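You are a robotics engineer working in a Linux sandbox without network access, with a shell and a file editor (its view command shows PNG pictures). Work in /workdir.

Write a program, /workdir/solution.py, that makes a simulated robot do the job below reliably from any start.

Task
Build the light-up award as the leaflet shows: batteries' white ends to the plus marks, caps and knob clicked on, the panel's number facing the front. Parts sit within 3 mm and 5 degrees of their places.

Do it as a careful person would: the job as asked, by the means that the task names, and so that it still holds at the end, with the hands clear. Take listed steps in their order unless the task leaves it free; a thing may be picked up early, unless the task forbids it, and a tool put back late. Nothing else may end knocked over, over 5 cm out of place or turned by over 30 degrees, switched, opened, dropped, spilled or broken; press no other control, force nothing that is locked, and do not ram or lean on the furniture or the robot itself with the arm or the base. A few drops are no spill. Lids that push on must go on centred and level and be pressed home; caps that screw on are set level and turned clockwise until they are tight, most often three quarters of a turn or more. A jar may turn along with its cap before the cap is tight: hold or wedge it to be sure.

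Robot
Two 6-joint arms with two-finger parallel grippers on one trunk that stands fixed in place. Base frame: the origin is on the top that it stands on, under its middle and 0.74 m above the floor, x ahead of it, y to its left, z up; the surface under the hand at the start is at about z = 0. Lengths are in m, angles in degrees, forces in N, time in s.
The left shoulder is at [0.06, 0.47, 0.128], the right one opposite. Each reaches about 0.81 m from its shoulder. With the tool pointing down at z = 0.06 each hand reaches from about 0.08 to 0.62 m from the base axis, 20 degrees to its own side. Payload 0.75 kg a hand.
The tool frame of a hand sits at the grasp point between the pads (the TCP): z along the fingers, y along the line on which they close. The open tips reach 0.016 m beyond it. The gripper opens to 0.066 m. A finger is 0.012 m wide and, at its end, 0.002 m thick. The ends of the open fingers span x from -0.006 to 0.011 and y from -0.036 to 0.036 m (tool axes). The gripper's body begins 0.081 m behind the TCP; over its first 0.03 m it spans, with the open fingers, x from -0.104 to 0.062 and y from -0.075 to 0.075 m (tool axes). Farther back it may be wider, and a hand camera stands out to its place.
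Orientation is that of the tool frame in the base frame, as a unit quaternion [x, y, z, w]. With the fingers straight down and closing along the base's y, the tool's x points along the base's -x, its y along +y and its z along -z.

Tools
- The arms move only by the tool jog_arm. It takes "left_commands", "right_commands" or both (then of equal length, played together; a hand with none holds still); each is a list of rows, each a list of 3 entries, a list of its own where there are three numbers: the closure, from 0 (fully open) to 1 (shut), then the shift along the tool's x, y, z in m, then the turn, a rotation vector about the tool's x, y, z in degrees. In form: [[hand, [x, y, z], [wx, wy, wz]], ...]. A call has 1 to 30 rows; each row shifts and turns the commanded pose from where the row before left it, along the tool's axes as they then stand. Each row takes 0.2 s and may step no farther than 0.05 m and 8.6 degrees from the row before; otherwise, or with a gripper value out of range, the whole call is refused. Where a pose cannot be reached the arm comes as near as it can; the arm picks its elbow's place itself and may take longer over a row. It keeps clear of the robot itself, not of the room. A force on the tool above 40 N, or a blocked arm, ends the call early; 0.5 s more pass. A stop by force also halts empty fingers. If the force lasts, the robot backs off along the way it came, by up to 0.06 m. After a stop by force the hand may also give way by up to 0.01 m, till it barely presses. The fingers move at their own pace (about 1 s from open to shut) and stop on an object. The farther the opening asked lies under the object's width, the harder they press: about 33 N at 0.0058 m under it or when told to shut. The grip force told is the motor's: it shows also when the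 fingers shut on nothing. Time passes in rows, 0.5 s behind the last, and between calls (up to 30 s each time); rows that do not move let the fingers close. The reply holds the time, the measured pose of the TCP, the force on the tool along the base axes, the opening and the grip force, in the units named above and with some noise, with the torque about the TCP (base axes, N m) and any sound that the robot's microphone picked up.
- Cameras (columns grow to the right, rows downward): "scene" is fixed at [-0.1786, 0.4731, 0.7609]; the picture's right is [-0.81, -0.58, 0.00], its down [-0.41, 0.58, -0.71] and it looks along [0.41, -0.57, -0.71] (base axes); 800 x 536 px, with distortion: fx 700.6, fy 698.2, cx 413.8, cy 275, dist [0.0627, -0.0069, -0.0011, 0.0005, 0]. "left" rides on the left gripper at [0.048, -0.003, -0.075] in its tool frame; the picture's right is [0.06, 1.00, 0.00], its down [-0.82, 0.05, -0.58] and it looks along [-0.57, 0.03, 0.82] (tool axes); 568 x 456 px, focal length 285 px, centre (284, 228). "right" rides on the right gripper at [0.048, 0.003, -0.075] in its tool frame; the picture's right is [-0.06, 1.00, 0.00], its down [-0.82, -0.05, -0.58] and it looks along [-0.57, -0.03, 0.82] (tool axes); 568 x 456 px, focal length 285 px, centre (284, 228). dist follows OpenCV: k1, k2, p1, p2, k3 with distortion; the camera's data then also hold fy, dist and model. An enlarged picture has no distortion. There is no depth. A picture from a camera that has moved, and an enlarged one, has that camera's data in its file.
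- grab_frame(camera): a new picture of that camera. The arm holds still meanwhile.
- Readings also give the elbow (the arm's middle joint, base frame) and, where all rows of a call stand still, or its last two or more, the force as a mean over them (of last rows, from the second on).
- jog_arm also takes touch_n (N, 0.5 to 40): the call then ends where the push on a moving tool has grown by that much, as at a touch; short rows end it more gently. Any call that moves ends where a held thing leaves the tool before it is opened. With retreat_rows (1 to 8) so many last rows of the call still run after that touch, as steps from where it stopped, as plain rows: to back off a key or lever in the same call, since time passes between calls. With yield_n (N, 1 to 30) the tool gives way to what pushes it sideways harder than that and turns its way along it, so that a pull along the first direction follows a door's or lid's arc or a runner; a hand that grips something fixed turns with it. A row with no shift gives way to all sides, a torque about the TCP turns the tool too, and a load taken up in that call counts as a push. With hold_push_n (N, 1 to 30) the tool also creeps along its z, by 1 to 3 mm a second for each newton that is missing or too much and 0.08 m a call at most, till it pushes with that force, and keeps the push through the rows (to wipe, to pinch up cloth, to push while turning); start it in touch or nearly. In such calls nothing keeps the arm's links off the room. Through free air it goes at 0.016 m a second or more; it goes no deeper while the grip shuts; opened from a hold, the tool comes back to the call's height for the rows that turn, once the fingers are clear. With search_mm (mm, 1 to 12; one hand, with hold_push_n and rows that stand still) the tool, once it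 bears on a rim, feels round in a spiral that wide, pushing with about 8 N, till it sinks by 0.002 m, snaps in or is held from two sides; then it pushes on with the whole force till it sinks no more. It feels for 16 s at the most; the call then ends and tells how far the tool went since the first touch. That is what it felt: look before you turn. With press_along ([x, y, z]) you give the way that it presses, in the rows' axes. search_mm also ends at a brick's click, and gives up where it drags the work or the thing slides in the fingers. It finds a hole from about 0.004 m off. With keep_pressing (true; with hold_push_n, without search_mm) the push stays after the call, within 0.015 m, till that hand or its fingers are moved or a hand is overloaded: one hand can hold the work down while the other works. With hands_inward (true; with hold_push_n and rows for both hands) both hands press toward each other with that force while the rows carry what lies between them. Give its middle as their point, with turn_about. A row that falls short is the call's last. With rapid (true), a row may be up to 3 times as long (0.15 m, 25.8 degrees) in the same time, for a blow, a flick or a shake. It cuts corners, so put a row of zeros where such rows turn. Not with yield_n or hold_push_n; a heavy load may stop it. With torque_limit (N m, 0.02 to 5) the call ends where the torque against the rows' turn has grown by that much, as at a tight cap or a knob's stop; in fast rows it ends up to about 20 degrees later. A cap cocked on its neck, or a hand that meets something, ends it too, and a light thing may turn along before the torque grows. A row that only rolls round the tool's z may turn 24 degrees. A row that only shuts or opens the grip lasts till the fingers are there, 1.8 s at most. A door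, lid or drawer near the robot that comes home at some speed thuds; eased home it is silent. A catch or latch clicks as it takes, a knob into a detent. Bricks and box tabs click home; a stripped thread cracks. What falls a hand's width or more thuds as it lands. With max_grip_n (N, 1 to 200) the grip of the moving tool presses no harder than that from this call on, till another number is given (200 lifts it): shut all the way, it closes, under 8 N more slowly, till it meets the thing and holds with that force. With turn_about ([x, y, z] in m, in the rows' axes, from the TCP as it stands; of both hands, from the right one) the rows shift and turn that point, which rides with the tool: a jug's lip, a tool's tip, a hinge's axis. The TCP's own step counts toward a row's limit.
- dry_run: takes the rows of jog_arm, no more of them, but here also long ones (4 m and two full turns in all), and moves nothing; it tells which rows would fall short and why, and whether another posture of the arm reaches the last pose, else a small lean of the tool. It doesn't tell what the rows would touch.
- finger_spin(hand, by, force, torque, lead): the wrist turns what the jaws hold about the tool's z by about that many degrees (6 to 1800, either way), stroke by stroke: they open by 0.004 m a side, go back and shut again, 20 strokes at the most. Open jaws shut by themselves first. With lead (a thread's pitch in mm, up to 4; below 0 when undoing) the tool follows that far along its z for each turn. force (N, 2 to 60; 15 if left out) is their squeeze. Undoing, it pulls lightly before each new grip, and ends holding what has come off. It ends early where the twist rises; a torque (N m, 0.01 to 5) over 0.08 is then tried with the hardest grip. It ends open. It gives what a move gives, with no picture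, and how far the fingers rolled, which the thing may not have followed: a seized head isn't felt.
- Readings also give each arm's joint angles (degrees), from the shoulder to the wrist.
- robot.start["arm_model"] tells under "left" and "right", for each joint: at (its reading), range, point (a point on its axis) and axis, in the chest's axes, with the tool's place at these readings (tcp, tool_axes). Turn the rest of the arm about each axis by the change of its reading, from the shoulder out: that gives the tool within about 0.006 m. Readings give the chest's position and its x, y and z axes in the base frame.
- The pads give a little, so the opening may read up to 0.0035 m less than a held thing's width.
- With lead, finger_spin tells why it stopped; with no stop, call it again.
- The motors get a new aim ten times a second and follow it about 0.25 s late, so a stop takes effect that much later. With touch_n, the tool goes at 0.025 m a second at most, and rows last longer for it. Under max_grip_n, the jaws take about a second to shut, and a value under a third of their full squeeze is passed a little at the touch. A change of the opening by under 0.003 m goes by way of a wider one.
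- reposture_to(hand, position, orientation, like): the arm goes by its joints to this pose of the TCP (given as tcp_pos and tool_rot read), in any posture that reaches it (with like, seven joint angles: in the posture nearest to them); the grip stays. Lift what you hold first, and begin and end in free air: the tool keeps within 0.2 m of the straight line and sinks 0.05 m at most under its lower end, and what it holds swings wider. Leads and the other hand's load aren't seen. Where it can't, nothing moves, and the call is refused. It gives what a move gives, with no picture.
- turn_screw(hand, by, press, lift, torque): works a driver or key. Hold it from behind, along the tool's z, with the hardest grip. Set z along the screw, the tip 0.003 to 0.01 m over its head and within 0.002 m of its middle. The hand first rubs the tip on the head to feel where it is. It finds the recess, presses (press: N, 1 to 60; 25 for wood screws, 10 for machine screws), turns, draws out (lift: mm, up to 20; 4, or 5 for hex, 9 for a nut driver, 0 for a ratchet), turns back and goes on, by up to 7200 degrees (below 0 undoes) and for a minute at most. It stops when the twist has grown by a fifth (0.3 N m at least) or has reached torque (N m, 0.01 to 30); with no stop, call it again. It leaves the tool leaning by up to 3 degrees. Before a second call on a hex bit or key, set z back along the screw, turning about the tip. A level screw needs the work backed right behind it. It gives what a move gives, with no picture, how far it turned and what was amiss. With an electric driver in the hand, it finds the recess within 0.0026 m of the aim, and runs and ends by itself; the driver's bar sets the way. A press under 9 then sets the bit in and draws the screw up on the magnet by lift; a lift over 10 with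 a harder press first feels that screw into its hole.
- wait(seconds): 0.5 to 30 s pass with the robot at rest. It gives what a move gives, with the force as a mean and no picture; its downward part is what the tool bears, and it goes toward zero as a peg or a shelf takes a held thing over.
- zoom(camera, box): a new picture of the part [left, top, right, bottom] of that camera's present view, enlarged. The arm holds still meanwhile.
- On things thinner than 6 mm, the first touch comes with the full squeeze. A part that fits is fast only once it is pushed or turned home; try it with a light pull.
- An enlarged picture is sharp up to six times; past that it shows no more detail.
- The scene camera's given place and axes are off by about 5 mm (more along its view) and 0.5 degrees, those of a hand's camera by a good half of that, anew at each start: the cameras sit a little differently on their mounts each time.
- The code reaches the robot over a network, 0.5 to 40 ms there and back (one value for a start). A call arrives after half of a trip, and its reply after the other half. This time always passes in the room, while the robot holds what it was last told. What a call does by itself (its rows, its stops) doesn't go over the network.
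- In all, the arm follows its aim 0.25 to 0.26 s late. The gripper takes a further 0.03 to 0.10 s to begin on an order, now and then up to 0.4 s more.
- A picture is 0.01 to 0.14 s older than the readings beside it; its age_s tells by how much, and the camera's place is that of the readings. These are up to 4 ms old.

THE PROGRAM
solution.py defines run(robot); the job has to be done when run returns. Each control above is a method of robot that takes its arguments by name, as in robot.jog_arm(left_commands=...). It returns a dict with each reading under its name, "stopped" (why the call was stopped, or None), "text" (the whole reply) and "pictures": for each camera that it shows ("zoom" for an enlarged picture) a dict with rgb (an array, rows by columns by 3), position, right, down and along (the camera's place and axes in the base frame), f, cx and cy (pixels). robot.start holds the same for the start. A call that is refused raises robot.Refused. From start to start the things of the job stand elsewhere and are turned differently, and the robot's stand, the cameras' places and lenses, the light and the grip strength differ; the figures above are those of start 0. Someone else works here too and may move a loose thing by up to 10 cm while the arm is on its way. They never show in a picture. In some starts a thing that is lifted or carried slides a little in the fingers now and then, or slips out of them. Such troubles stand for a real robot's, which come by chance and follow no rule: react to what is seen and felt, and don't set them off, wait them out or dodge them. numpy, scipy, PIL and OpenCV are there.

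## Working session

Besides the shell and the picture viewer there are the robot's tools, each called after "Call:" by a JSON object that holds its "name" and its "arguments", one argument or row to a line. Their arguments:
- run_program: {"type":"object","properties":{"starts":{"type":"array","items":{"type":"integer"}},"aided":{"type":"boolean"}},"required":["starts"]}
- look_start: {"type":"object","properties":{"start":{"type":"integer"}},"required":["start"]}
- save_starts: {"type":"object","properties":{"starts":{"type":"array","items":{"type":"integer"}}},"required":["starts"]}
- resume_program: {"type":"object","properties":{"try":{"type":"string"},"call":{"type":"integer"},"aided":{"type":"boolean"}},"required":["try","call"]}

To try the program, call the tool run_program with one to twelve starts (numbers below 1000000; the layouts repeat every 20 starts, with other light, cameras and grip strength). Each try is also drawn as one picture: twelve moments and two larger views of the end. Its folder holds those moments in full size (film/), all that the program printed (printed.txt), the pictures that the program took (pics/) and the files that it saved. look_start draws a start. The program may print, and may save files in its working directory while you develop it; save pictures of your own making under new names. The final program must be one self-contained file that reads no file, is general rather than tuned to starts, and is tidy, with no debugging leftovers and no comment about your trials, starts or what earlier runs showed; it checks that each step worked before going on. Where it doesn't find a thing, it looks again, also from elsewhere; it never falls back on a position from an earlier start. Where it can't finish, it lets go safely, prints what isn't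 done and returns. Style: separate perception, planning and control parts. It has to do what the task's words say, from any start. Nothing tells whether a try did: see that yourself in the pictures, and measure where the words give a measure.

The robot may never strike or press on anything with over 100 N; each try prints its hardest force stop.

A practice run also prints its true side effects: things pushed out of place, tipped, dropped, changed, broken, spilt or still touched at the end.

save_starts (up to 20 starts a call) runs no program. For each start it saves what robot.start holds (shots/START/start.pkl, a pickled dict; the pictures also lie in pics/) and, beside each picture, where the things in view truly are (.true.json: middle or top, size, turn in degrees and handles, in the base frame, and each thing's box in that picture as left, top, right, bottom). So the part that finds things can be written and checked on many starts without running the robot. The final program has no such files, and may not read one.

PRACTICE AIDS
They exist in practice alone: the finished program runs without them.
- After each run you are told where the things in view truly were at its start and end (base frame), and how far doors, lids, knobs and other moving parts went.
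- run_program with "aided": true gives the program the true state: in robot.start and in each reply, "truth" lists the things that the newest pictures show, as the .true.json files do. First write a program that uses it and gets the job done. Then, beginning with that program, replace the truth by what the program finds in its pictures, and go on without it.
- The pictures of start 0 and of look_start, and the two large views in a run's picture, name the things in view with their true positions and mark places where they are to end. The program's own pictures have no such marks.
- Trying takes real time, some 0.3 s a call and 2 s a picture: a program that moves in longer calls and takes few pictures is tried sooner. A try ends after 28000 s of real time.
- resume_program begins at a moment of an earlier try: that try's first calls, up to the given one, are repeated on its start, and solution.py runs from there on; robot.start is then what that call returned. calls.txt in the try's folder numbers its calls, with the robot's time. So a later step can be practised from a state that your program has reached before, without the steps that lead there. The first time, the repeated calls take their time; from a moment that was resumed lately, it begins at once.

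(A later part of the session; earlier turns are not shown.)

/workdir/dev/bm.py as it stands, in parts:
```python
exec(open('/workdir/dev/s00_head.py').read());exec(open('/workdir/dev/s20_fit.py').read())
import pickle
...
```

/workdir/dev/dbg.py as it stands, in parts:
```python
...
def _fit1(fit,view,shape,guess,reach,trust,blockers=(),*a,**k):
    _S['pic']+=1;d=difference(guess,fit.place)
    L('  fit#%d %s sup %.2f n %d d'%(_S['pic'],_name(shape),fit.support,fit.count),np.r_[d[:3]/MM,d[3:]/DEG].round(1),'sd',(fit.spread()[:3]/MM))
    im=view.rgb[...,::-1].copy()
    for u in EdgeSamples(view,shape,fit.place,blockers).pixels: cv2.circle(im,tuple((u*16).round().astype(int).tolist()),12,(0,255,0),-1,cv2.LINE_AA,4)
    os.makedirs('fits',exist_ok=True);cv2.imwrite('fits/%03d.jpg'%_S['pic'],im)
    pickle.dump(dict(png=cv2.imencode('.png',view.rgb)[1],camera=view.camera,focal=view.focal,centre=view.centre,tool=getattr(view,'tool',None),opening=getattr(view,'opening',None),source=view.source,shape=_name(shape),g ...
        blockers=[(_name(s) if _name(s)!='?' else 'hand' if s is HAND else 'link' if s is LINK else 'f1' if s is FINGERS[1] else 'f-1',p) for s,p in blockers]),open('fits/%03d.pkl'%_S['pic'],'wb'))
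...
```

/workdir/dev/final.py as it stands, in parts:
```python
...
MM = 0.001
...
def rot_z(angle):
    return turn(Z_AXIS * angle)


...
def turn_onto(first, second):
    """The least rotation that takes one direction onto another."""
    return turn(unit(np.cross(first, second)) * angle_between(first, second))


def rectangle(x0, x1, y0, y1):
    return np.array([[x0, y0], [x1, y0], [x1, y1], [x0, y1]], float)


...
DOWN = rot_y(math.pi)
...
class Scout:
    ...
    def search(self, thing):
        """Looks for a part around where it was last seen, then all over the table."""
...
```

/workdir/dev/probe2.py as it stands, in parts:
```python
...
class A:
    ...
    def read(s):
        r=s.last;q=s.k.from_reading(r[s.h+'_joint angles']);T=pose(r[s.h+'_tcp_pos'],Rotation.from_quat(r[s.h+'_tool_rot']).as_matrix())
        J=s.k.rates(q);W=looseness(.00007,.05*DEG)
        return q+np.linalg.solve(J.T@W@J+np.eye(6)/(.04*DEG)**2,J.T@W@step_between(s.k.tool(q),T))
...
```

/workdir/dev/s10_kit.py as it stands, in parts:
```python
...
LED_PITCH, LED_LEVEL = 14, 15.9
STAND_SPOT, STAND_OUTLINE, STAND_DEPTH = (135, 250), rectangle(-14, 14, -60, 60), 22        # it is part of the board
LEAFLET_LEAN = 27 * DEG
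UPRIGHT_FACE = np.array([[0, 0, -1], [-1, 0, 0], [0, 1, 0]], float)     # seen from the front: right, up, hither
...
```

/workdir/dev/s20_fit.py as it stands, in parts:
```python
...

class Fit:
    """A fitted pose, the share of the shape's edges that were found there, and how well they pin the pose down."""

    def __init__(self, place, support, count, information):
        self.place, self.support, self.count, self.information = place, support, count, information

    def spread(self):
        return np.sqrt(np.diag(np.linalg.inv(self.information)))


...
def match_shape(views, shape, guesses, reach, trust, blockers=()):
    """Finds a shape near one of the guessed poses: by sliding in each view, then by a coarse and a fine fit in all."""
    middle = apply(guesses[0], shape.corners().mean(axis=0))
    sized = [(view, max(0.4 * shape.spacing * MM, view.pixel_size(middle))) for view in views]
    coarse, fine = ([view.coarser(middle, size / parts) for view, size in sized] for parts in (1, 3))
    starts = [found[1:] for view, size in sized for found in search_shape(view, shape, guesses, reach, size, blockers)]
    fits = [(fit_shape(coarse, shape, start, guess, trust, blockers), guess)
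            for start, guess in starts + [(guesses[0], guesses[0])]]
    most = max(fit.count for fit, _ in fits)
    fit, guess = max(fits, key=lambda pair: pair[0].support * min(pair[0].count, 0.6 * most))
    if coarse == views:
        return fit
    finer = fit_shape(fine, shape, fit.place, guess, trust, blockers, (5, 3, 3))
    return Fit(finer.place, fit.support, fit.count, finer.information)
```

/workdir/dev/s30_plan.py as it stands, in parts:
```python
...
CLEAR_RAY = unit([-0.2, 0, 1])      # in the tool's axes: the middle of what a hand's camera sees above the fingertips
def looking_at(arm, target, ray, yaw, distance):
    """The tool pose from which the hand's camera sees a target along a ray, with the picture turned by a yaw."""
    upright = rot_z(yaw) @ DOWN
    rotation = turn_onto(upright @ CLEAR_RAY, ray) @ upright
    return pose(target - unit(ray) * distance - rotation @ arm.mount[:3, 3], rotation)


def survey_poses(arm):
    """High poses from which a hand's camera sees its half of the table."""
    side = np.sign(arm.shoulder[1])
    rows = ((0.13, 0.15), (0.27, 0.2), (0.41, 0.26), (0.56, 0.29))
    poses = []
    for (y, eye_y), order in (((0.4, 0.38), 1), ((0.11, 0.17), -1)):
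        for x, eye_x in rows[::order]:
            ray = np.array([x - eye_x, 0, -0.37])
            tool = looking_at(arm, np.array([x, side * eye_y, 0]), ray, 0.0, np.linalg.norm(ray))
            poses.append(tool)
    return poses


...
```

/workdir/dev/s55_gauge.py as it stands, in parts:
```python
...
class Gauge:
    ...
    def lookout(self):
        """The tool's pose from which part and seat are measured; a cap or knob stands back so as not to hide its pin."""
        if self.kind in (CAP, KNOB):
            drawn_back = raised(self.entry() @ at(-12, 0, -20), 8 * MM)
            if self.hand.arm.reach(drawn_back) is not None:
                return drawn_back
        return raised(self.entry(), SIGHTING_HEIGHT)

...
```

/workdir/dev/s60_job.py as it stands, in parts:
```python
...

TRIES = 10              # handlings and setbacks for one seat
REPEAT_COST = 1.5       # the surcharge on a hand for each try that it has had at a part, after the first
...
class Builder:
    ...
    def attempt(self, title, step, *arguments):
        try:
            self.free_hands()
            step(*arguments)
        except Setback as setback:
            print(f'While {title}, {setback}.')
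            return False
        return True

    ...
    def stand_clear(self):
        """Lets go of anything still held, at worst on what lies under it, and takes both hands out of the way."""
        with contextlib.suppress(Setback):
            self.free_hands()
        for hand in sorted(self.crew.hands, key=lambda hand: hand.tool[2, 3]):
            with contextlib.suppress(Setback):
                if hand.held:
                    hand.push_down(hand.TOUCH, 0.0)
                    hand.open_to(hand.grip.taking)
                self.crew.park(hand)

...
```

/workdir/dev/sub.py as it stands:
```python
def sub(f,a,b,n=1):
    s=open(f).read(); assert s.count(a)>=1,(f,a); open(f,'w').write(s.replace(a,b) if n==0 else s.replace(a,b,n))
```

```bash
cd /workdir/dev && grep -l Traceback ../runs/0[23]*/log.txt; python - <<'E'
from sub import sub
sub('s20_fit.py','''class Fit:
    """A fitted pose, the share of the shape's edges that were found there, and how well they pin the pose down."""

    def __init__(self, place, support, count, information):
        self.place, self.support, self.count, self.information = place, support, count, information

    def spread(self):
        return np.sqrt(np.diag(np.linalg.inv(self.information)))
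''','''# A fitted pose; the share of the edges that were found there; how many were sought; how well they pin the pose down.
Fit = collections.namedtuple('Fit', 'place support count information')
''')
sub('s20_fit.py','''    return Fit(finer.place, fit.support, fit.count, finer.information)''','''    return fit._replace(place=finer.place, information=finer.information)''')
sub('s20_fit.py',"'place support count information'","'place support sought information'")
for f in('s20_fit.py','s22_find.py','s25_cal.py','s50_crew.py','s55_gauge.py','dbg.py'):
    s=open(f).read();s=s.replace('fit.count','fit.sought').replace('pair[0].count','pair[0].sought');open(f,'w').write(s)
sub('dbg.py',"(fit.spread()[:3]/MM)","(np.sqrt(np.diag(np.linalg.inv(fit.information)))[:3]/MM)")
sub('s30_plan.py','''    upright = rot_z(yaw) @ DOWN
    rotation = turn_onto(upright @ CLEAR_RAY, ray) @ upright
''','''    plumb = rot_z(yaw) @ DOWN
    rotation = turn_onto(plumb @ CLEAR_RAY, ray) @ plumb
''')
sub('s30_plan.py','''    rows = ((0.13, 0.15), (0.27, 0.2), (0.41, 0.26), (0.56, 0.29))
    poses = []
    for (y, eye_y), order in (((0.4, 0.38), 1), ((0.11, 0.17), -1)):
        for x, eye_x in rows[::order]:
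            ray = np.array([x - eye_x, 0, -0.37])
            tool = looking_at(arm, np.array([x, side * eye_y, 0]), ray, 0.0, np.linalg.norm(ray))
            poses.append(tool)
    return poses
''','''    rows = ((0.13, 0.15), (0.27, 0.2), (0.41, 0.26), (0.56, 0.29))      # x of what is looked at, and of the camera
    poses = []
    for y, order in ((0.38, 1), (0.17, -1)):
        for x, eye_x in rows[::order]:
            ray = np.array([x - eye_x, 0, -0.37])
            poses.append(looking_at(arm, np.array([x, side * y, 0]), ray, 0.0, np.linalg.norm(ray)))
    return poses
''')
sub('s55_gauge.py',"""The tool's pose from which part and seat are measured; a cap or knob stands back so as not to hide its pin.""","""The tool's pose for measuring part and seat; a cap or the knob stands back so as not to hide its pin.""")
sub('s10_kit.py',"STAND_SPOT, STAND_OUTLINE, STAND_DEPTH = (135, 250), rectangle(-14, 14, -60, 60), 22        # it is part of the board\n","STAND_SPOT = (135, 250)     # the panel's stand is a fixed part of the board, like the fences that hold the base\nSTAND_OUTLINE, STAND_DEPTH = rectangle(-14, 14, -60, 60), 22\n")
sub('s60_job.py','''        except Setback as setback:
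            print(f'While {title}, {setback}.')
''','''        except TROUBLES as trouble:
            print(f'While {title}, {trouble}.')
''')
sub('s60_job.py','''TRIES = 10 ''','''TROUBLES = (Setback, ValueError, cv2.error)     # the last two: pictures that show too little to compute with
TRIES = 10 ''')
sub('s60_job.py','contextlib.suppress(Setback)','contextlib.suppress(*TROUBLES)',0)
E
grep -n "\.count\b" s??_*.py; ./mk.sh final && python lint.py && ./mk.sh
```

```text
../runs/023_start120/log.txt
../runs/023_start121/log.txt
../runs/023_start126/log.txt
../runs/023_start128/log.txt
../runs/027_start153/log.txt
../runs/028_start151/log.txt
../runs/029_start142/log.txt
../runs/030_start149/log.txt
s50_crew.py:79:                if calibration.count(hand.arm) < 6 or count in (2, 5):
2401 dev/final.py
unused def run 2394
2401 dev/final.py
```

```bash
cd /workdir/dev && for r in 023_start120 027_start153 028_start151 029_start142 030_start149; do grep -A40 Traceback ../runs/$r/log.txt | grep -v "^\[" | tail -4 | cut -c1-160; done
```

```text
    fit = fits[fits[1].support > fits[0].support + 0.05]
          ~~~~^^^^^^^^^^^^^^^^^^^^^^^^^^^^^^^^^^^^^^^^^^
TypeError: list indices must be integers or slices, not numpy.bool

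  File "solution.py", line 2408, in _approach
    raise ValueError('done')
ValueError: done

  File "solution.py", line 2408, in _approach
    raise ValueError('done')
ValueError: done

  File "solution.py", line 2408, in _approach
    raise ValueError('done')
ValueError: done

  File "solution.py", line 2408, in _approach
    raise ValueError('done')
ValueError: done
```

Call:
{"name": "run_program", "arguments": {
  "starts": [205,206,207,208,210,211,212,213,214,215,216,217]
}}

```text
start 205: the program ran to its end; ended at 763 s after 442 calls; force stops 0; side effects: none; picture: runs/039_start205/film.png
truly, at the start (base frame, m): led bar middle [0.188, 0.309, 0.023], turned 6.0 degrees; slotted cover middle [0.368, -0.271, 0.034], turned 57.0 degrees; engraved panel middle [0.392, 0.25, 0.082], turned -90.0 degrees; teal battery middle [0.212, -0.131, 0.022], turned 162.0 degrees; teal battery middle [0.182, 0.112, 0.022], turned 98.0 degrees; dome cap middle [0.192, -0.18, 0.022], turned -90.0 degrees; dome cap middle [0.204, -0.226, 0.022], turned -99.0 degrees; dimmer knob middle [0.208, -0.263, 0.023], turned 81.0 degrees; light base middle [0.257, 0.0, 0.038], turned -90.0 degrees; light kit board middle [0.277, 0.0, 0.019], turned -90.0 degrees; light-up award leaflet middle [0.572, 0.0, 0.133], turned -90.0 degrees
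truly, at the end (base frame, m): led bar middle [0.276, 0.0, 0.029], turned 90.0 degrees; slotted cover middle [0.257, 0.0, 0.054], turned -89.0 degrees; engraved panel middle [0.275, 0.0, 0.104], turned -89.0 degrees; teal battery middle [0.239, 0.028, 0.032], turned -90.0 degrees; teal battery middle [0.239, -0.027, 0.032], turned -89.0 degrees; dome cap middle [0.275, 0.081, 0.058], turned 167.0 degrees; dome cap middle [0.275, -0.081, 0.058], turned -54.0 degrees; dimmer knob middle [0.229, -0.081, 0.06], turned 21.0 degrees
The award is built.

start 206: the program ran to its end; ended at 979 s after 537 calls; force stops 0; side effects: none; picture: runs/039_start206/film.png
truly, at the start (base frame, m): led bar middle [0.574, 0.209, 0.007], turned 77.0 degrees; slotted cover middle [0.432, -0.386, 0.034], turned 139.0 degrees; engraved panel middle [0.492, 0.15, 0.082], turned -90.0 degrees; teal battery middle [0.263, -0.087, 0.022], turned 162.0 degrees; teal battery middle [0.397, 0.174, 0.022], turned -139.0 degrees; dome cap middle [0.277, -0.164, 0.022], turned 89.0 degrees; dome cap middle [0.292, -0.34, 0.022], turned -90.0 degrees; dimmer knob middle [0.292, -0.41, 0.023], turned -90.0 degrees; light base middle [0.357, -0.1, 0.038], turned -90.0 degrees; light kit board middle [0.377, -0.1, 0.019], turned -90.0 degrees; light-up award leaflet middle [0.661, -0.088, 0.133], turned -92.0 degrees
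truly, at the end (base frame, m): led bar middle [0.375, -0.101, 0.029], turned 90.0 degrees; slotted cover middle [0.358, -0.101, 0.054], turned -90.0 degrees; engraved panel middle [0.376, -0.101, 0.104], turned -90.0 degrees; teal battery middle [0.34, -0.128, 0.032], turned -90.0 degrees; dome cap middle [0.375, -0.019, 0.058], turned -15.0 degrees; dome cap middle [0.376, -0.181, 0.058], turned 167.0 degrees; dimmer knob middle [0.33, -0.181, 0.06], turned -62.0 degrees
While fitting the LED bar, it is no longer where it was seen.
The award is built.

start 207: the program ran to its end; ended at 798 s after 465 calls; force stops 0; side effects: none; picture: runs/039_start207/film.png
truly, at the start (base frame, m): led bar middle [0.343, 0.172, 0.023], turned -96.0 degrees; slotted cover middle [0.31, -0.226, 0.034], turned 89.0 degrees; engraved panel middle [0.392, 0.25, 0.082], turned -90.0 degrees; teal battery middle [0.227, 0.291, 0.022], turned 49.0 degrees; teal battery middle [0.426, 0.131, 0.022], turned -132.0 degrees; dome cap middle [0.193, -0.207, 0.022], turned 105.0 degrees; dome cap middle [0.192, -0.24, 0.022], turned -90.0 degrees; dimmer knob middle [0.192, -0.31, 0.023], turned -90.0 degrees; light base middle [0.257, 0.0, 0.038], turned -90.0 degrees; light kit board middle [0.277, 0.0, 0.019], turned -90.0 degrees; light-up award leaflet middle [0.577, 0.018, 0.133], turned -92.0 degrees
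truly, at the end (base frame, m): led bar middle [0.276, 0.001, 0.029], turned 90.0 degrees; slotted cover middle [0.258, 0.002, 0.054], turned -90.0 degrees; engraved panel middle [0.276, 0.002, 0.104], turned -90.0 degrees; teal battery middle [0.239, 0.029, 0.032], turned -90.0 degrees; teal battery middle [0.239, -0.026, 0.032], turned -90.0 degrees; dome cap middle [0.275, 0.082, 0.058], turned -52.0 degrees; dome cap middle [0.275, -0.08, 0.058], turned -42.0 degrees; dimmer knob middle [0.229, -0.08, 0.06], turned -84.0 degrees
The award is built.

start 208: the program ran to its end; ended at 1252 s after 715 calls; force stops 0; side effects: none; picture: runs/039_start208/film.png
truly, at the start (base frame, m): led bar middle [0.184, 0.238, 0.007], turned 67.0 degrees; slotted cover middle [0.428, -0.315, 0.033], turned -127.0 degrees; engraved panel middle [0.492, 0.25, 0.082], turned -90.0 degrees; teal battery middle [0.535, 0.143, 0.022], turned 11.0 degrees; teal battery middle [0.231, 0.136, 0.022], turned -164.0 degrees; dome cap middle [0.279, -0.098, 0.022], turned -100.0 degrees; dome cap middle [0.292, -0.24, 0.022], turned -90.0 degrees; dimmer knob middle [0.292, -0.31, 0.023], turned -90.0 degrees; light base middle [0.357, 0.0, 0.038], turned -90.0 degrees; light kit board middle [0.377, 0.0, 0.019], turned -90.0 degrees; light-up award leaflet middle [0.675, 0.038, 0.133], turned -91.0 degrees
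truly, at the end (base frame, m): led bar middle [0.376, -0.002, 0.029], turned -90.0 degrees; slotted cover middle [0.357, 0.0, 0.054], turned -90.0 degrees; engraved panel middle [0.374, -0.001, 0.104], turned -90.0 degrees; dome cap middle [0.375, 0.08, 0.058], turned -174.0 degrees; dome cap middle [0.376, -0.082, 0.058], turned 146.0 degrees; dimmer knob middle [0.33, -0.082, 0.06], turned 168.0 degrees
While fitting the LED bar, the left arm stopped: stopped in row 5 (left hand): the held thing left the tool; the commanded pose is now the measured one.
The award is built.

start 210: the program ran to its end; ended at 865 s after 542 calls; force stops 0; side effects: none; picture: runs/039_start210/film.png
truly, at the start (base frame, m): led bar middle [0.422, 0.203, 0.023], turned 113.0 degrees; slotted cover middle [0.465, -0.316, 0.034], turned -91.0 degrees; engraved panel middle [0.492, 0.15, 0.082], turned -90.0 degrees; teal battery middle [0.476, 0.029, 0.022], turned 24.0 degrees; teal battery middle [0.254, -0.141, 0.022], turned -68.0 degrees; dome cap middle [0.279, -0.278, 0.022], turned -172.0 degrees; dome cap middle [0.292, -0.34, 0.022], turned -90.0 degrees; dimmer knob middle [0.292, -0.41, 0.023], turned -90.0 degrees; light base middle [0.357, -0.1, 0.038], turned -90.0 degrees; light kit board middle [0.377, -0.1, 0.019], turned -90.0 degrees; light-up award leaflet middle [0.66, -0.09, 0.133], turned -89.0 degrees
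truly, at the end (base frame, m): led bar middle [0.376, -0.1, 0.029], turned 91.0 degrees; slotted cover middle [0.357, -0.099, 0.054], turned -89.0 degrees; engraved panel middle [0.374, -0.099, 0.104], turned -89.0 degrees; teal battery middle [0.34, -0.127, 0.032], turned -90.0 degrees; teal battery middle [0.339, -0.072, 0.032], turned -89.0 degrees; dome cap middle [0.374, -0.018, 0.058], turned 55.0 degrees; dome cap middle [0.376, -0.18, 0.058], turned -45.0 degrees; dimmer knob middle [0.33, -0.181, 0.06], turned -60.0 degrees
While fitting the battery, it is no longer where it was seen.
While fitting the battery, the left arm stopped: stopped in row 1 (left hand): the held thing left the tool; the commanded pose is now the measured one.
The award is built.

start 211: the program ran to its end; ended at 752 s after 490 calls; force stops 0; side effects: none; picture: runs/039_start211/film.png
truly, at the start (base frame, m): led bar middle [0.234, 0.174, 0.023], turned -46.0 degrees; slotted cover middle [0.379, -0.443, 0.031], turned 84.0 degrees; engraved panel middle [0.492, 0.15, 0.082], turned -90.0 degrees; teal battery middle [0.517, -0.048, 0.022], turned -40.0 degrees; teal battery middle [0.489, 0.02, 0.022], turned 5.0 degrees; dome cap middle [0.273, -0.202, 0.022], turned -74.0 degrees; dome cap middle [0.284, -0.249, 0.022], turned -62.0 degrees; dimmer knob middle [0.284, -0.365, 0.023], turned 70.0 degrees; light base middle [0.357, -0.1, 0.038], turned -90.0 degrees; light kit board middle [0.377, -0.1, 0.019], turned -90.0 degrees; light-up award leaflet middle [0.667, -0.054, 0.133], turned -87.0 degrees
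truly, at the end (base frame, m): led bar middle [0.377, -0.099, 0.029], turned -90.0 degrees; slotted cover middle [0.359, -0.098, 0.054], turned -90.0 degrees; engraved panel middle [0.376, -0.098, 0.104], turned -90.0 degrees; teal battery middle [0.34, -0.127, 0.032], turned -91.0 degrees; dome cap middle [0.376, -0.018, 0.058], turned 156.0 degrees; dome cap middle [0.376, -0.18, 0.058], turned -32.0 degrees; dimmer knob middle [0.33, -0.18, 0.06], turned 83.0 degrees
While fitting the LED bar, it is no longer where it was seen.
The award is built.

start 212: the program ran to its end; ended at 1070 s after 574 calls; force stops 0; side effects: none; picture: runs/039_start212/film.png
truly, at the start (base frame, m): led bar middle [0.143, 0.256, 0.007], turned -96.0 degrees; slotted cover middle [0.39, -0.235, 0.032], turned 53.0 degrees; engraved panel middle [0.442, 0.35, 0.082], turned -90.0 degrees; teal battery middle [0.432, 0.122, 0.022], turned -21.0 degrees; teal battery middle [0.396, 0.061, 0.022], turned -149.0 degrees; dome cap middle [0.242, -0.08, 0.022], turned -90.0 degrees; dome cap middle [0.242, -0.14, 0.022], turned -90.0 degrees; dimmer knob middle [0.23, -0.229, 0.023], turned 6.0 degrees; light base middle [0.307, 0.1, 0.038], turned -90.0 degrees; light kit board middle [0.327, 0.1, 0.019], turned -90.0 degrees; light-up award leaflet middle [0.617, 0.068, 0.133], turned -90.0 degrees
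truly, at the end (base frame, m): led bar middle [0.326, 0.099, 0.029], turned -90.0 degrees; slotted cover middle [0.308, 0.1, 0.054], turned -89.0 degrees; engraved panel middle [0.327, 0.099, 0.104], turned -89.0 degrees; dome cap middle [0.325, 0.18, 0.058], turned 72.0 degrees; dome cap middle [0.326, 0.018, 0.058], turned 125.0 degrees; dimmer knob middle [0.28, 0.018, 0.06], turned -128.0 degrees
While fitting the LED bar, the left arm stopped: stopped in row 13 (left hand): the held thing left the tool; the commanded pose is now the measured one.
While fitting the LED bar, the right arm stopped: stopped in row 17 (right hand): the held thing left the tool; the commanded pose is now the measured one.
The award is built.

start 213: the program ran to its end; ended at 745 s after 433 calls; force stops 0; side effects: none; picture: runs/039_start213/film.png
truly, at the start (base frame, m): led bar middle [0.311, 0.394, 0.023], turned -130.0 degrees; slotted cover middle [0.335, -0.15, 0.033], turned -79.0 degrees; engraved panel middle [0.442, 0.35, 0.082], turned -90.0 degrees; teal battery middle [0.345, 0.273, 0.022], turned 72.0 degrees; teal battery middle [0.168, 0.201, 0.022], turned -139.0 degrees; dome cap middle [0.228, -0.065, 0.022], turned -124.0 degrees; dome cap middle [0.242, -0.14, 0.022], turned -90.0 degrees; dimmer knob middle [0.228, -0.219, 0.023], turned -148.0 degrees
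truly, at the end (base frame, m): led bar middle [0.326, 0.101, 0.029], turned -90.0 degrees; slotted cover middle [0.308, 0.101, 0.054], turned -90.0 degrees; engraved panel middle [0.327, 0.1, 0.104], turned -90.0 degrees; dome cap middle [0.326, 0.182, 0.058], turned 28.0 degrees; dome cap middle [0.326, 0.02, 0.058], turned 106.0 degrees; dimmer knob middle [0.28, 0.02, 0.06], turned 2.0 degrees
While fitting the cap, it does not lie quite as it was seen.
The award is built.

start 214: the program ran to its end; ended at 732 s after 449 calls; force stops 0; side effects: none; picture: runs/039_start214/film.png
truly, at the start (base frame, m): led bar middle [0.408, 0.196, 0.023], turned -103.0 degrees; slotted cover middle [0.42, -0.326, 0.032], turned 12.0 degrees; engraved panel middle [0.492, 0.15, 0.082], turned -90.0 degrees; teal battery middle [0.464, 0.031, 0.022], turned -142.0 degrees; teal battery middle [0.509, -0.138, 0.022], turned -89.0 degrees; dome cap middle [0.282, -0.234, 0.022], turned -54.0 degrees; dome cap middle [0.292, -0.34, 0.022], turned -90.0 degrees; dimmer knob middle [0.292, -0.41, 0.023], turned -90.0 degrees; light base middle [0.357, -0.1, 0.038], turned -90.0 degrees; light kit board middle [0.377, -0.1, 0.019], turned -90.0 degrees; light-up award leaflet middle [0.659, -0.129, 0.133], turned -89.0 degrees
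truly, at the end (base frame, m): led bar middle [0.376, -0.1, 0.029], turned 90.0 degrees; slotted cover middle [0.358, -0.1, 0.054], turned -90.0 degrees; engraved panel middle [0.377, -0.101, 0.104], turned -89.0 degrees; teal battery middle [0.34, -0.072, 0.032], turned -90.0 degrees; dome cap middle [0.375, -0.019, 0.058], turned 163.0 degrees; dome cap middle [0.376, -0.181, 0.058], turned 167.0 degrees; dimmer knob middle [0.33, -0.181, 0.06], turned -90.0 degrees
While fitting the LED bar, it is no longer where it was seen.
While fitting the cap, the right arm stopped: stopped in row 8 (right hand): the held thing left the tool; the commanded pose is now the measured one.
The award is built.

start 215: the program ran to its end; ended at 712 s after 430 calls; force stops 0; side effects: none; picture: runs/039_start215/film.png
truly, at the start (base frame, m): led bar middle [0.355, 0.099, 0.023], turned 108.0 degrees; slotted cover middle [0.333, -0.173, 0.033], turned 170.0 degrees; engraved panel middle [0.392, 0.25, 0.082], turned -90.0 degrees; teal battery middle [0.436, 0.15, 0.022], turned -76.0 degrees; teal battery middle [0.261, 0.232, 0.022], turned -132.0 degrees; dome cap middle [0.196, -0.209, 0.022], turned -141.0 degrees; dome cap middle [0.197, -0.257, 0.022], turned 81.0 degrees; dimmer knob middle [0.202, -0.321, 0.023], turned 96.0 degrees; light base middle [0.257, 0.0, 0.038], turned -90.0 degrees; light kit board middle [0.277, 0.0, 0.019], turned -90.0 degrees; light-up award leaflet middle [0.573, 0.081, 0.133], turned -92.0 degrees
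truly, at the end (base frame, m): led bar middle [0.276, -0.002, 0.029], turned 90.0 degrees; slotted cover middle [0.258, -0.002, 0.054], turned -90.0 degrees; engraved panel middle [0.276, -0.001, 0.104], turned -90.0 degrees; teal battery middle [0.24, -0.028, 0.032], turned -90.0 degrees; teal battery middle [0.24, 0.027, 0.032], turned -90.0 degrees; dome cap middle [0.276, 0.08, 0.058], turned 112.0 degrees; dome cap middle [0.276, -0.082, 0.058], turned 127.0 degrees; dimmer knob middle [0.23, -0.082, 0.06], turned 118.0 degrees
The award is built.

start 216: the program ran to its end; ended at 715 s after 449 calls; force stops 0; side effects: none; picture: runs/039_start216/film.png
truly, at the start (base frame, m): led bar middle [0.446, -0.083, 0.023], turned -103.0 degrees; slotted cover middle [0.378, -0.44, 0.032], turned -106.0 degrees; engraved panel middle [0.442, 0.15, 0.082], turned -90.0 degrees; teal battery middle [0.366, 0.233, 0.022], turned 176.0 degrees; teal battery middle [0.405, -0.193, 0.022], turned 0.0 degrees; dome cap middle [0.233, -0.216, 0.022], turned -92.0 degrees; dome cap middle [0.23, -0.35, 0.022], turned -166.0 degrees; dimmer knob middle [0.242, -0.41, 0.023], turned -90.0 degrees; light base middle [0.307, -0.1, 0.038], turned -90.0 degrees; light kit board middle [0.327, -0.1, 0.019], turned -90.0 degrees; light-up award leaflet middle [0.622, -0.081, 0.133], turned -91.0 degrees
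truly, at the end (base frame, m): led bar middle [0.325, -0.1, 0.029], turned -90.0 degrees; slotted cover middle [0.307, -0.101, 0.054], turned -90.0 degrees; engraved panel middle [0.325, -0.101, 0.104], turned -90.0 degrees; teal battery middle [0.288, -0.073, 0.032], turned -90.0 degrees; dome cap middle [0.324, -0.02, 0.058], turned 130.0 degrees; dome cap middle [0.325, -0.182, 0.058], turned -114.0 degrees; dimmer knob middle [0.279, -0.182, 0.06], turned -58.0 degrees
The award is built.

start 217: the program ran to its end; ended at 950 s after 563 calls; force stops 0; side effects: none; picture: runs/039_start217/film.png
truly, at the start (base frame, m): led bar middle [0.426, 0.295, 0.023], turned 82.0 degrees; slotted cover middle [0.307, -0.208, 0.034], turned 87.0 degrees; engraved panel middle [0.392, 0.25, 0.082], turned -90.0 degrees; teal battery middle [0.434, 0.188, 0.022], turned -172.0 degrees; teal battery middle [0.403, 0.01, 0.022], turned -37.0 degrees; dome cap middle [0.2, -0.131, 0.022], turned 84.0 degrees; dome cap middle [0.192, -0.24, 0.022], turned -90.0 degrees; dimmer knob middle [0.192, -0.31, 0.023], turned -90.0 degrees; light base middle [0.257, 0.0, 0.038], turned -90.0 degrees; light kit board middle [0.277, 0.0, 0.019], turned -90.0 degrees; light-up award leaflet middle [0.572, 0.0, 0.133], turned -90.0 degrees
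truly, at the end (base frame, m): led bar middle [0.275, 0.0, 0.029], turned 90.0 degrees; slotted cover middle [0.257, 0.0, 0.054], turned -90.0 degrees; engraved panel middle [0.275, 0.0, 0.104], turned -90.0 degrees; teal battery middle [0.24, 0.028, 0.032], turned -91.0 degrees; dome cap middle [0.276, 0.081, 0.058], turned -86.0 degrees; dome cap middle [0.275, -0.081, 0.058], turned -40.0 degrees; dimmer knob middle [0.229, -0.081, 0.06], turned -73.0 degrees
While fitting the LED bar, it is not down in its seat.
While fitting the battery, it is no longer where it was seen.
While fitting the cap, the right arm stopped: stopped in row 2 (right hand): the held thing left the tool; the commanded pose is now the measured one.
The award is built.
```

```bash
cd /workdir/dev && tail -2 ../solution.py && for s in 208 212 217; do echo == $s; grep -n "SETBACK\|PICK\|FOUND\|REVIEW\|APPROACH\|CHECK LED" ../runs/039_start$s/log.txt | cut -c1-125 | head -22; done
```

```text
    L('END calls',_S['calls'])
    L('END cpu %.0f'%time.process_time())
== 208
79:[84] PICK LED bar left STOP tilt 0 cost 4.1 [189.49 237.35   7.  ]
91:[93] SETBACK the left arm stopped: stopped in row 5 (left hand): the held thing left the tool; the commanded pose is now t
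119:[113] FOUND LED bar [191.36 241.19   7.  ] up 0.00
120:[113] PICK LED bar left STOP tilt 0 cost 4.1 [191.36 241.19   7.  ]
176:[154] FOUND LED bar [303.   296.15  31.  ] up -1.00
177:[154] PICK LED bar left STOP tilt 0 cost 5.6 [303.   296.15  31.  ]
215:[181] FOUND LED bar [366.79 288.07  22.  ] up 0.00
216:[181] PICK LED bar left STOP tilt 0 cost 7.1 [366.79 288.07  22.  ]
273:[222] FOUND LED bar [307.88 296.69  31.  ] up -1.00
274:[222] PICK LED bar left STOP tilt 0 cost 8.6 [307.88 296.69  31.  ]
315:[252] FOUND LED bar [375.67 285.78  22.  ] up 0.00
316:[252] PICK LED bar left STOP tilt 0 cost 10.2 [375.67 285.78  22.  ]
369:[290] FOUND LED bar [297.   296.64  22.  ] up 0.00
370:[290] PICK LED bar left STOP tilt 0 cost 11.6 [297.   296.64  22.  ]
408:[325] FOUND LED bar [297.34 287.46  15.  ] up 1.00
409:[325] PICK LED bar left final tilt 0 cost 9.4 [297.34 287.46  15.  ]
460:[367] APPROACH True left -0.1
466:[370] CHECK LED bar [ 0.91 -0.95 -0.43 -0.35 -1.22 -0.04]
468:[370] PICK battery left final tilt 0 cost 0.3 [231.41 138.83  22.25]
517:[408] APPROACH True left -0.0
525:[411] PICK battery left STOP tilt 10 cost 3.9 [538.19 149.26  22.25]
552:[431] PICK battery right final tilt 0 cost 0.3 [254.64   1.65  22.25]
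== 212
78:[87] PICK LED bar left STOP tilt 0 cost 4.2 [146.41 254.28   7.  ]
119:[123] FOUND LED bar [186.83 143.61  15.  ] up 1.00
120:[123] PICK LED bar left final tilt 0 cost 0.3 [186.83 143.61  15.  ]
136:[135] SETBACK the left arm stopped: stopped in row 13 (left hand): the held thing left the tool; the commanded pose is no
149:[147] FOUND LED bar [227.33 133.38  15.  ] up 1.00
150:[147] PICK LED bar right final tilt 29 cost 10.3 [227.33 133.38  15.  ]
168:[161] SETBACK the right arm stopped: stopped in row 17 (right hand): the held thing left the tool; the commanded pose is 
185:[176] FOUND LED bar [336.24  97.66  34.  ] up 0.00
186:[176] PICK LED bar left STOP tilt 22 cost 18.4 [336.24  97.66  34.  ]
224:[210] FOUND LED bar [186.8  200.73  15.  ] up 1.00
225:[210] PICK LED bar right final tilt 28 cost 2.7 [186.8  200.73  15.  ]
281:[258] APPROACH True left 0.8
287:[261] CHECK LED bar [ 0.76  1.17 -0.47  0.43 -0.06  0.05]
289:[261] PICK battery left final tilt 0 cost 0.3 [430.04 123.22  22.25]
331:[293] APPROACH True left -0.4
339:[296] PICK battery left final tilt 0 cost 0.3 [394.33  61.83  22.25]
379:[325] APPROACH True left -0.2
387:[328] PICK cover right final tilt 17 cost 1.2 [ 387.06 -234.41   20.24]
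447:[372] APPROACH True left -0.1
454:[375] PICK cap left final tilt 10 cost 0.5 [240.87 -83.4   15.  ]
498:[412] APPROACH True left 0.8
506:[415] PICK cap right final tilt 0 cost 0.3 [ 239.85 -140.28   15.  ]
== 217
66:[85] PICK LED bar left final tilt 20 cost 1.9 [425.32 292.44  15.  ]
107:[118] APPROACH True left 2.4
113:[121] CHECK LED bar [ 0.89 -3.53  3.42 -3.62  1.26  0.18]
114:[121] SETBACK it is not down in its seat
116:[121] PICK LED bar right final tilt 4 cost 1.8 [276.33  -4.43  24.44]
165:[162] APPROACH True left -0.7
171:[165] CHECK LED bar [-0.39 -0.25 -0.42  0.46 -0.4   0.  ]
173:[165] PICK battery left final tilt 10 cost 0.6 [403.55   8.04  22.25]
179:[171] SETBACK it is no longer where it was seen
188:[181] FOUND battery [425.72  98.9   22.25] up 1.00
189:[181] PICK battery left final tilt 10 cost 0.5 [425.72  98.9   22.25]
231:[211] APPROACH True left 0.1
239:[214] PICK battery left STOP tilt 20 cost 5.6 [435.77 186.83  22.25]
267:[237] PICK battery right final tilt 0 cost 0.3 [154.45  -3.08  22.25]
317:[278] APPROACH True left -0.4
325:[281] PICK cover right final tilt 0 cost 0.1 [ 306.6  -208.34   24.18]
380:[321] APPROACH True left -0.8
387:[324] PICK cap right final tilt 10 cost 0.5 [ 200.97 -132.37   15.  ]
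431:[359] APPROACH True left 0.4
439:[362] PICK cap right final tilt 0 cost 0.2 [ 190.79 -240.02   15.  ]
457:[376] SETBACK the right arm stopped: stopped in row 2 (right hand): the held thing left the tool; the commanded pose is n
468:[391] FOUND cap [ 191.47 -239.74   15.  ] up 1.00
```

```bash
cd /workdir/dev && cat > t104.py <<'E'
import glob,re,collections
N=collections.Counter();S=collections.Counter()
for f in sorted(glob.glob('/workdir/runs/03[2-9]*/log.txt')+glob.glob('/workdir/runs/04*/log.txt')):
    cur=None;up=1;Ls=open(f).read().split('\n')
    for i,l in enumerate(Ls):
        m=re.search(r'PICK (.*?) (left|right) (final|STOP) tilt (\d+)',l)
        if m: cur=m;up=1
        if '  UP ' in l: up=float(l.split()[-1])
        if cur and ' shut ' in l and float(l.split(' w ')[1].split()[0])>3: key=cur[1]+(' fallen' if up<.7 else '');N[key]+=1;c0=int(l[1:l.index(']')])
        if 'STOPPED' in l and 'left the tool' in l:
            S[key]+=1;last=[x for x in Ls[max(i-30,0):i] if ' w ' in x and ' b ' in x][-1]
            print(f.split('/')[3],key,cur[3],'tilt',cur[4],'calls after grip',int(l[1:l.index(']')])-c0,l.split('stopped in ')[1][:6],'| last',last[6:75])
print({k:(S[k],N[k]) for k in N})
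E
python t104.py
```

```text
032_start162 LED bar final tilt 0 calls after grip 3 row 8  | last    l follow [292.6 164.4  58.7] b -10.1 w 12.8 part [ 40.4 160.1  23.
032_start162 LED bar final tilt 0 calls after grip 4 row 1  | last     l follow [278.9 176.6  59.5] b -9.8 w 0.0 part [ 27.2 171.7  24.1
032_start162 LED bar final tilt 0 calls after grip 3 row 9  | last     l follow [278.2 179.3  59.7] b -10.2 w 12.8 part [ 25.1 176.1  24
032_start165 battery final tilt 0 calls after grip 3 row 9  | last     l follow [179.  109.1  57.3] b -9.3 w 13.1 part [-75.2 113.7  30.
034_start182 cap final tilt 10 calls after grip 3 row 9  | last     r follow [ 191.8 -182.7   60.7] b -9.9 w 17.9 part [ -63.9 -182.1
036_start184 cap final tilt 10 calls after grip 4 row 1  | last     r follow [ 186.9 -136.6   57.9] b -9.7 w 0.0 part [ -65.5 -142.9 
036_start187 LED bar final tilt 0 calls after grip 4 row 1  | last    l follow [341.5 160.7  56.3] b -9.5 w 0.0 part [ 84.2 172.1  21.4]
036_start192 LED bar fallen STOP tilt 0 calls after grip 11 row 3  | last     l push_down [175.2 186.4  40.8] b -3.4 w 13.0 part [-116.1   93.9
036_start192 cap final tilt 0 calls after grip 4 row 1  | last     r follow [ 242.1 -137.    58.8] b -9.9 w 0.0 part [ -65.8 -239.3 
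037_start186 LED bar fallen STOP tilt 0 calls after grip 4 row 1  | last     l follow [567.8 241.7  39.2] b -7.6 w 0.0 part [189.8 314.2   9.1
037_start195 cap final tilt 0 calls after grip 3 row 13 | last     r follow [ 198.4 -256.9   61.3] b -11.9 w 18.2 part [ -61.2 -256.
037_start196 LED bar final tilt 0 calls after grip 4 row 1  | last    r follow [446.6 -89.4  52. ] b -7.1 w 0.0 part [137.6  14.9  18.2]
038_start204 cap final tilt 10 calls after grip 3 row 8  | last     r follow [ 188.5 -135.6   56.8] b -9.8 w 17.5 part [ -65.  -141. 
039_start208 LED bar fallen STOP tilt 0 calls after grip 1 row 5  | last    l shut [182.7 232.3  25.7] b -1.1 w 15.0
039_start210 battery final tilt 28 calls after grip 4 row 1  | last     l follow [402.8  81.5  55.1] b -7.4 w 0.0 part [ 50.8 180.7  29.1
039_start212 LED bar final tilt 0 calls after grip 3 row 13 | last     l follow [186.9 152.8  58.8] b -10.5 w 12.8 part [-115.5   45.4  
039_start212 LED bar final tilt 29 calls after grip 3 row 17 | last     r follow [223.2 122.7  52.2] b -8.0 w 12.8 part [-70.9  37.5  14.
039_start214 cap final tilt 0 calls after grip 3 row 8  | last     r follow [ 294.2 -231.    61.4] b -10.1 w 17.7 part [ -73.  -133.
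039_start217 cap final tilt 0 calls after grip 4 row 2  | last     r follow [ 192.2 -237.5   59.7] b -12.0 w 0.0 part [ -65.9 -239.7
{'LED bar': (7, 83), 'battery': (2, 143), 'cover': (0, 63), 'cap': (7, 137), 'knob': (0, 61), 'panel': (0, 62), 'cap fallen': (0, 4), 'knob fallen': (0, 3), 'LED bar fallen': (3, 17)}
```

```bash
cd /workdir/dev && sed -n '52,176p' ../runs/039_start208/log.txt | grep -v "l follow\|r follow\|open_to\|INSTALL" | cut -c1-125
```

```text
[79] cal 19 rms 1.02 [358.87   3.25  15.  ]
[79]   fit#1 rod sup 0.62 n 151 d [ 1.5 -0.3  0.1  0.   0.  -0. ] sd [0.3  0.44 1.75]
[79]   glow 0.000
[79]   fit#2 rod sup 0.64 n 187 d [ 3.3 -2.5 -1.6 -0.5 -1.   0.1] sd [0.5  0.75 1.9 ]
[79]   glow 0.000
[79]   fit#3 rod sup 0.98 n 127 d [ 0.6 -1.7  2.9  0.6  1.   0.3] sd [0.27 0.98 2.69]
[79]   glow 0.001
[79]   fit#4 rod sup 0.68 n 78 d [ 2.2 -2.8  0.7  0.1  0.4  0.2] sd [0.52 0.85 2.86]
[79]   fit#5 rod sup 0.74 n 43 d [ 2.4 -2.3 -0.6 -0.1  0.1 -0.1] sd [2.26 4.57 2.6 ]
[81]   fit#6 rod sup 0.92 n 167 d [-2.8  2.7 -5.8  0.7  0.5  0.2] sd [0.69 0.37 0.68]
[81]   glow 0.000
[81]   glow 0.006
[84]   fit#7 rod sup 0.54 n 177 d [6.6 2.5 1.2 0.6 0.8 0. ] sd [0.32 0.17 0.29]
[84]   glow 0.000
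[84]   glow 0.169
[84] at leaflet [579.  42.   0.]
[84] at LED bar [189. 237.   7.]
[84] at battery [231. 139.  22.]
[84] at battery [538. 149.  22.]
[84] at cover [ 432. -310.   21.]
[84] at cap [282. -96.  15.]
[84] at cap [ 295. -238.   15.]
[84] at knob [ 295. -307.   15.]
[84] at panel [491. 255.  15.]
[84] PICK LED bar left STOP tilt 0 cost 4.1 [189.49 237.35   7.  ]
[88]   fit#8 bar sup 0.92 n 135 d [ 1.1 -1.2  0.   2.6  2.9  0.3] sd [0.35 0.62 0.07]
[88]   UP 0.06
[90]   aimed [-0.79 -0.99 -1.51 -0.74 -0.28 -0.  ]
[91]     l sink [182.8 232.3  25.7] b -4.9 w 25.9
[92]     l shut [182.7 232.3  25.7] b -1.1 w 15.0
[93] NEWKEY stopped in row 5 (left hand) the held thing left the tool; the commanded pose is now the measured one
[93] STOPPED stopped in row 5 (left hand): the held thing left the tool; the commanded pose is now the measured one
[93] SETBACK the left arm stopped: stopped in row 5 (left hand): the held thing left the tool; the commanded pose is now the 
[94]     l still_holds [182.4 232.2  51.8] b -7.3 w 0.0 part [-165.6  234.    18. ]
[95] SEARCH LED bar
[108]   fit#9 rod sup 0.74 n 172 d [ 0.1 -0.6  4.7 -0.2 -0.7 -0.1] sd [0.18 0.99 2.66]
[108]   glow 0.003
[108]   fit#10 rod sup 0.54 n 188 d [ 0.5 -4.3 -0.2 -0.1  0.2 -0.5] sd [0.63 0.73 1.53]
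[108]   glow 0.001
[108]   fit#11 rod sup 0.85 n 177 d [-0.2 -7.   1.1  0.6  1.   0.2] sd [0.52 0.23 0.79]
[108]   glow 0.000
[108]   glow 0.001
[108]   fit#12 rod sup 0.56 n 188 d [ 0.7 -8.3 -1.1 -0.1 -0.2 -0. ] sd [0.62 1.33 1.85]
[108]   glow 0.001
[110]   fit#13 rod sup 0.94 n 160 d [-5.4 -2.1 -5.9  0.6  0.4  0.1] sd [0.71 0.33 0.67]
[110]   glow 0.000
[110]   glow 0.006
[113]   fit#14 rod sup 0.55 n 177 d [ 4.1 -3.7  0.9  0.7  0.5  0.1] sd [0.47 0.23 0.42]
[113]   glow 0.000
[113]   glow 0.170
[113] FOUND LED bar [191.36 241.19   7.  ] up 0.00
[113] PICK LED bar left STOP tilt 0 cost 4.1 [191.36 241.19   7.  ]
[117]   fit#15 bar sup 0.94 n 137 d [ 0.1 -3.9 -0.1  0.1  2.4  0.3] sd [0.34 0.26 0.03]
[117]   UP 0.04
[119]   aimed [ 0.53 -0.45 -0.58 -0.63 -0.4   0.15]
[120]     l sink [182.5 233.1  27.1] b -2.5 w 25.9
[121]     l sink [182.2 234.   24.9] b -4.4 w 25.9
[122]     l shut [182.1 234.1  24.8] b -2.5 w 15.0
[124]   fit#16 bar sup 0.78 n 116 d [-1.7 -2.8  0.1  3.2  0.1 -0. ] sd [0.46 0.51 0.08]
[125]   fit#17 bar sup 0.78 n 118 d [-0.4  0.4  0.6 -0.2  0.5 -0. ] sd [0.43 0.24 0.08]
[125]   hold [-3.25 -7.41 17.54] up [ 0.17 57.28]
[125] SETDOWN
[128]     l correct [285.8 287.6  44.1] b -8.2 w 15.0 part [-61.4 290.1  12.8]
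[128]   aimed [-0.19  0.61  0.84  0.07 -0.17  0.13]
[129]     l push_down [285.8 287.3  43.4] b -7.4 w 15.0 part [-61.3 289.7  12. ]
[130]     l push_down [285.9 286.4  42.7] b -5.7 w 15.0 part [-61.1 288.7  11.4]
[131]     l push_down [286.1 285.6  41.7] b -4.2 w 15.0 part [-61.  287.7  10.4]
[132]     l push_down [286.2 284.9  40.1] b -3.5 w 15.0 part [-60.8 286.9   8.7]
[133]     l push_down [286.4 285.2  37.7] b -1.9 w 15.0 part [-60.6 287.3   6.3]
[134]     l push_down [287.1 285.   36.7] b 4.3 w 15.0 part [-59.8 287.    5.4]
[135]     l ease_off [287.2 285.   36.8] b -0.5 w 15.0 part [-59.6 287.1   5.6]
[137] SEARCH LED bar
[147]   fit#18 rod sup 0.85 n 177 d [ 2.1 -1.3  0.8  1.1 -0.3 -0.1] sd [0.39 0.25 1.03]
[147]   glow 0.000
[147]   fit#19 rod sup 0.88 n 185 d [ 3.2 -3.   8.7  0.5 -0.4 -0.1] sd [0.14 0.49 2.08]
[147]   glow 0.001
[147]   fit#20 rod sup 0.54 n 176 d [ 3.5 -4.8 -3.6 -0.4  0.7 -0.3] sd [0.4  0.28 1.16]
[147]   glow 0.000
[147]   fit#21 rod sup 0.90 n 188 d [1.  1.5 2.9 1.2 0.2 0.1] sd [0.62 1.07 1.6 ]
[147]   glow 0.001
[149]   fit#22 rod sup 0.93 n 177 d [ 2.4 -1.4  1.4 -0.9  0.8 -0. ] sd [0.36 0.19 0.31]
[149]   glow 0.000
[149]   glow 0.001
[152]   fit#23 rod sup 0.87 n 166 d [ 9.  13.2 15.5 -2.6  2.5 -0.3] sd [0.81 0.44 0.81]
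[152]   glow 0.001
[152]   glow 0.004
[154]   fit#24 rod sup 0.67 n 133 d [ 2.8 -1.6 -0.8  1.   1.2 -0.3] sd [0.25 0.12 0.47]
[154]   glow 0.000
[154] FOUND LED bar [303.   296.15  31.  ] up -1.00
```

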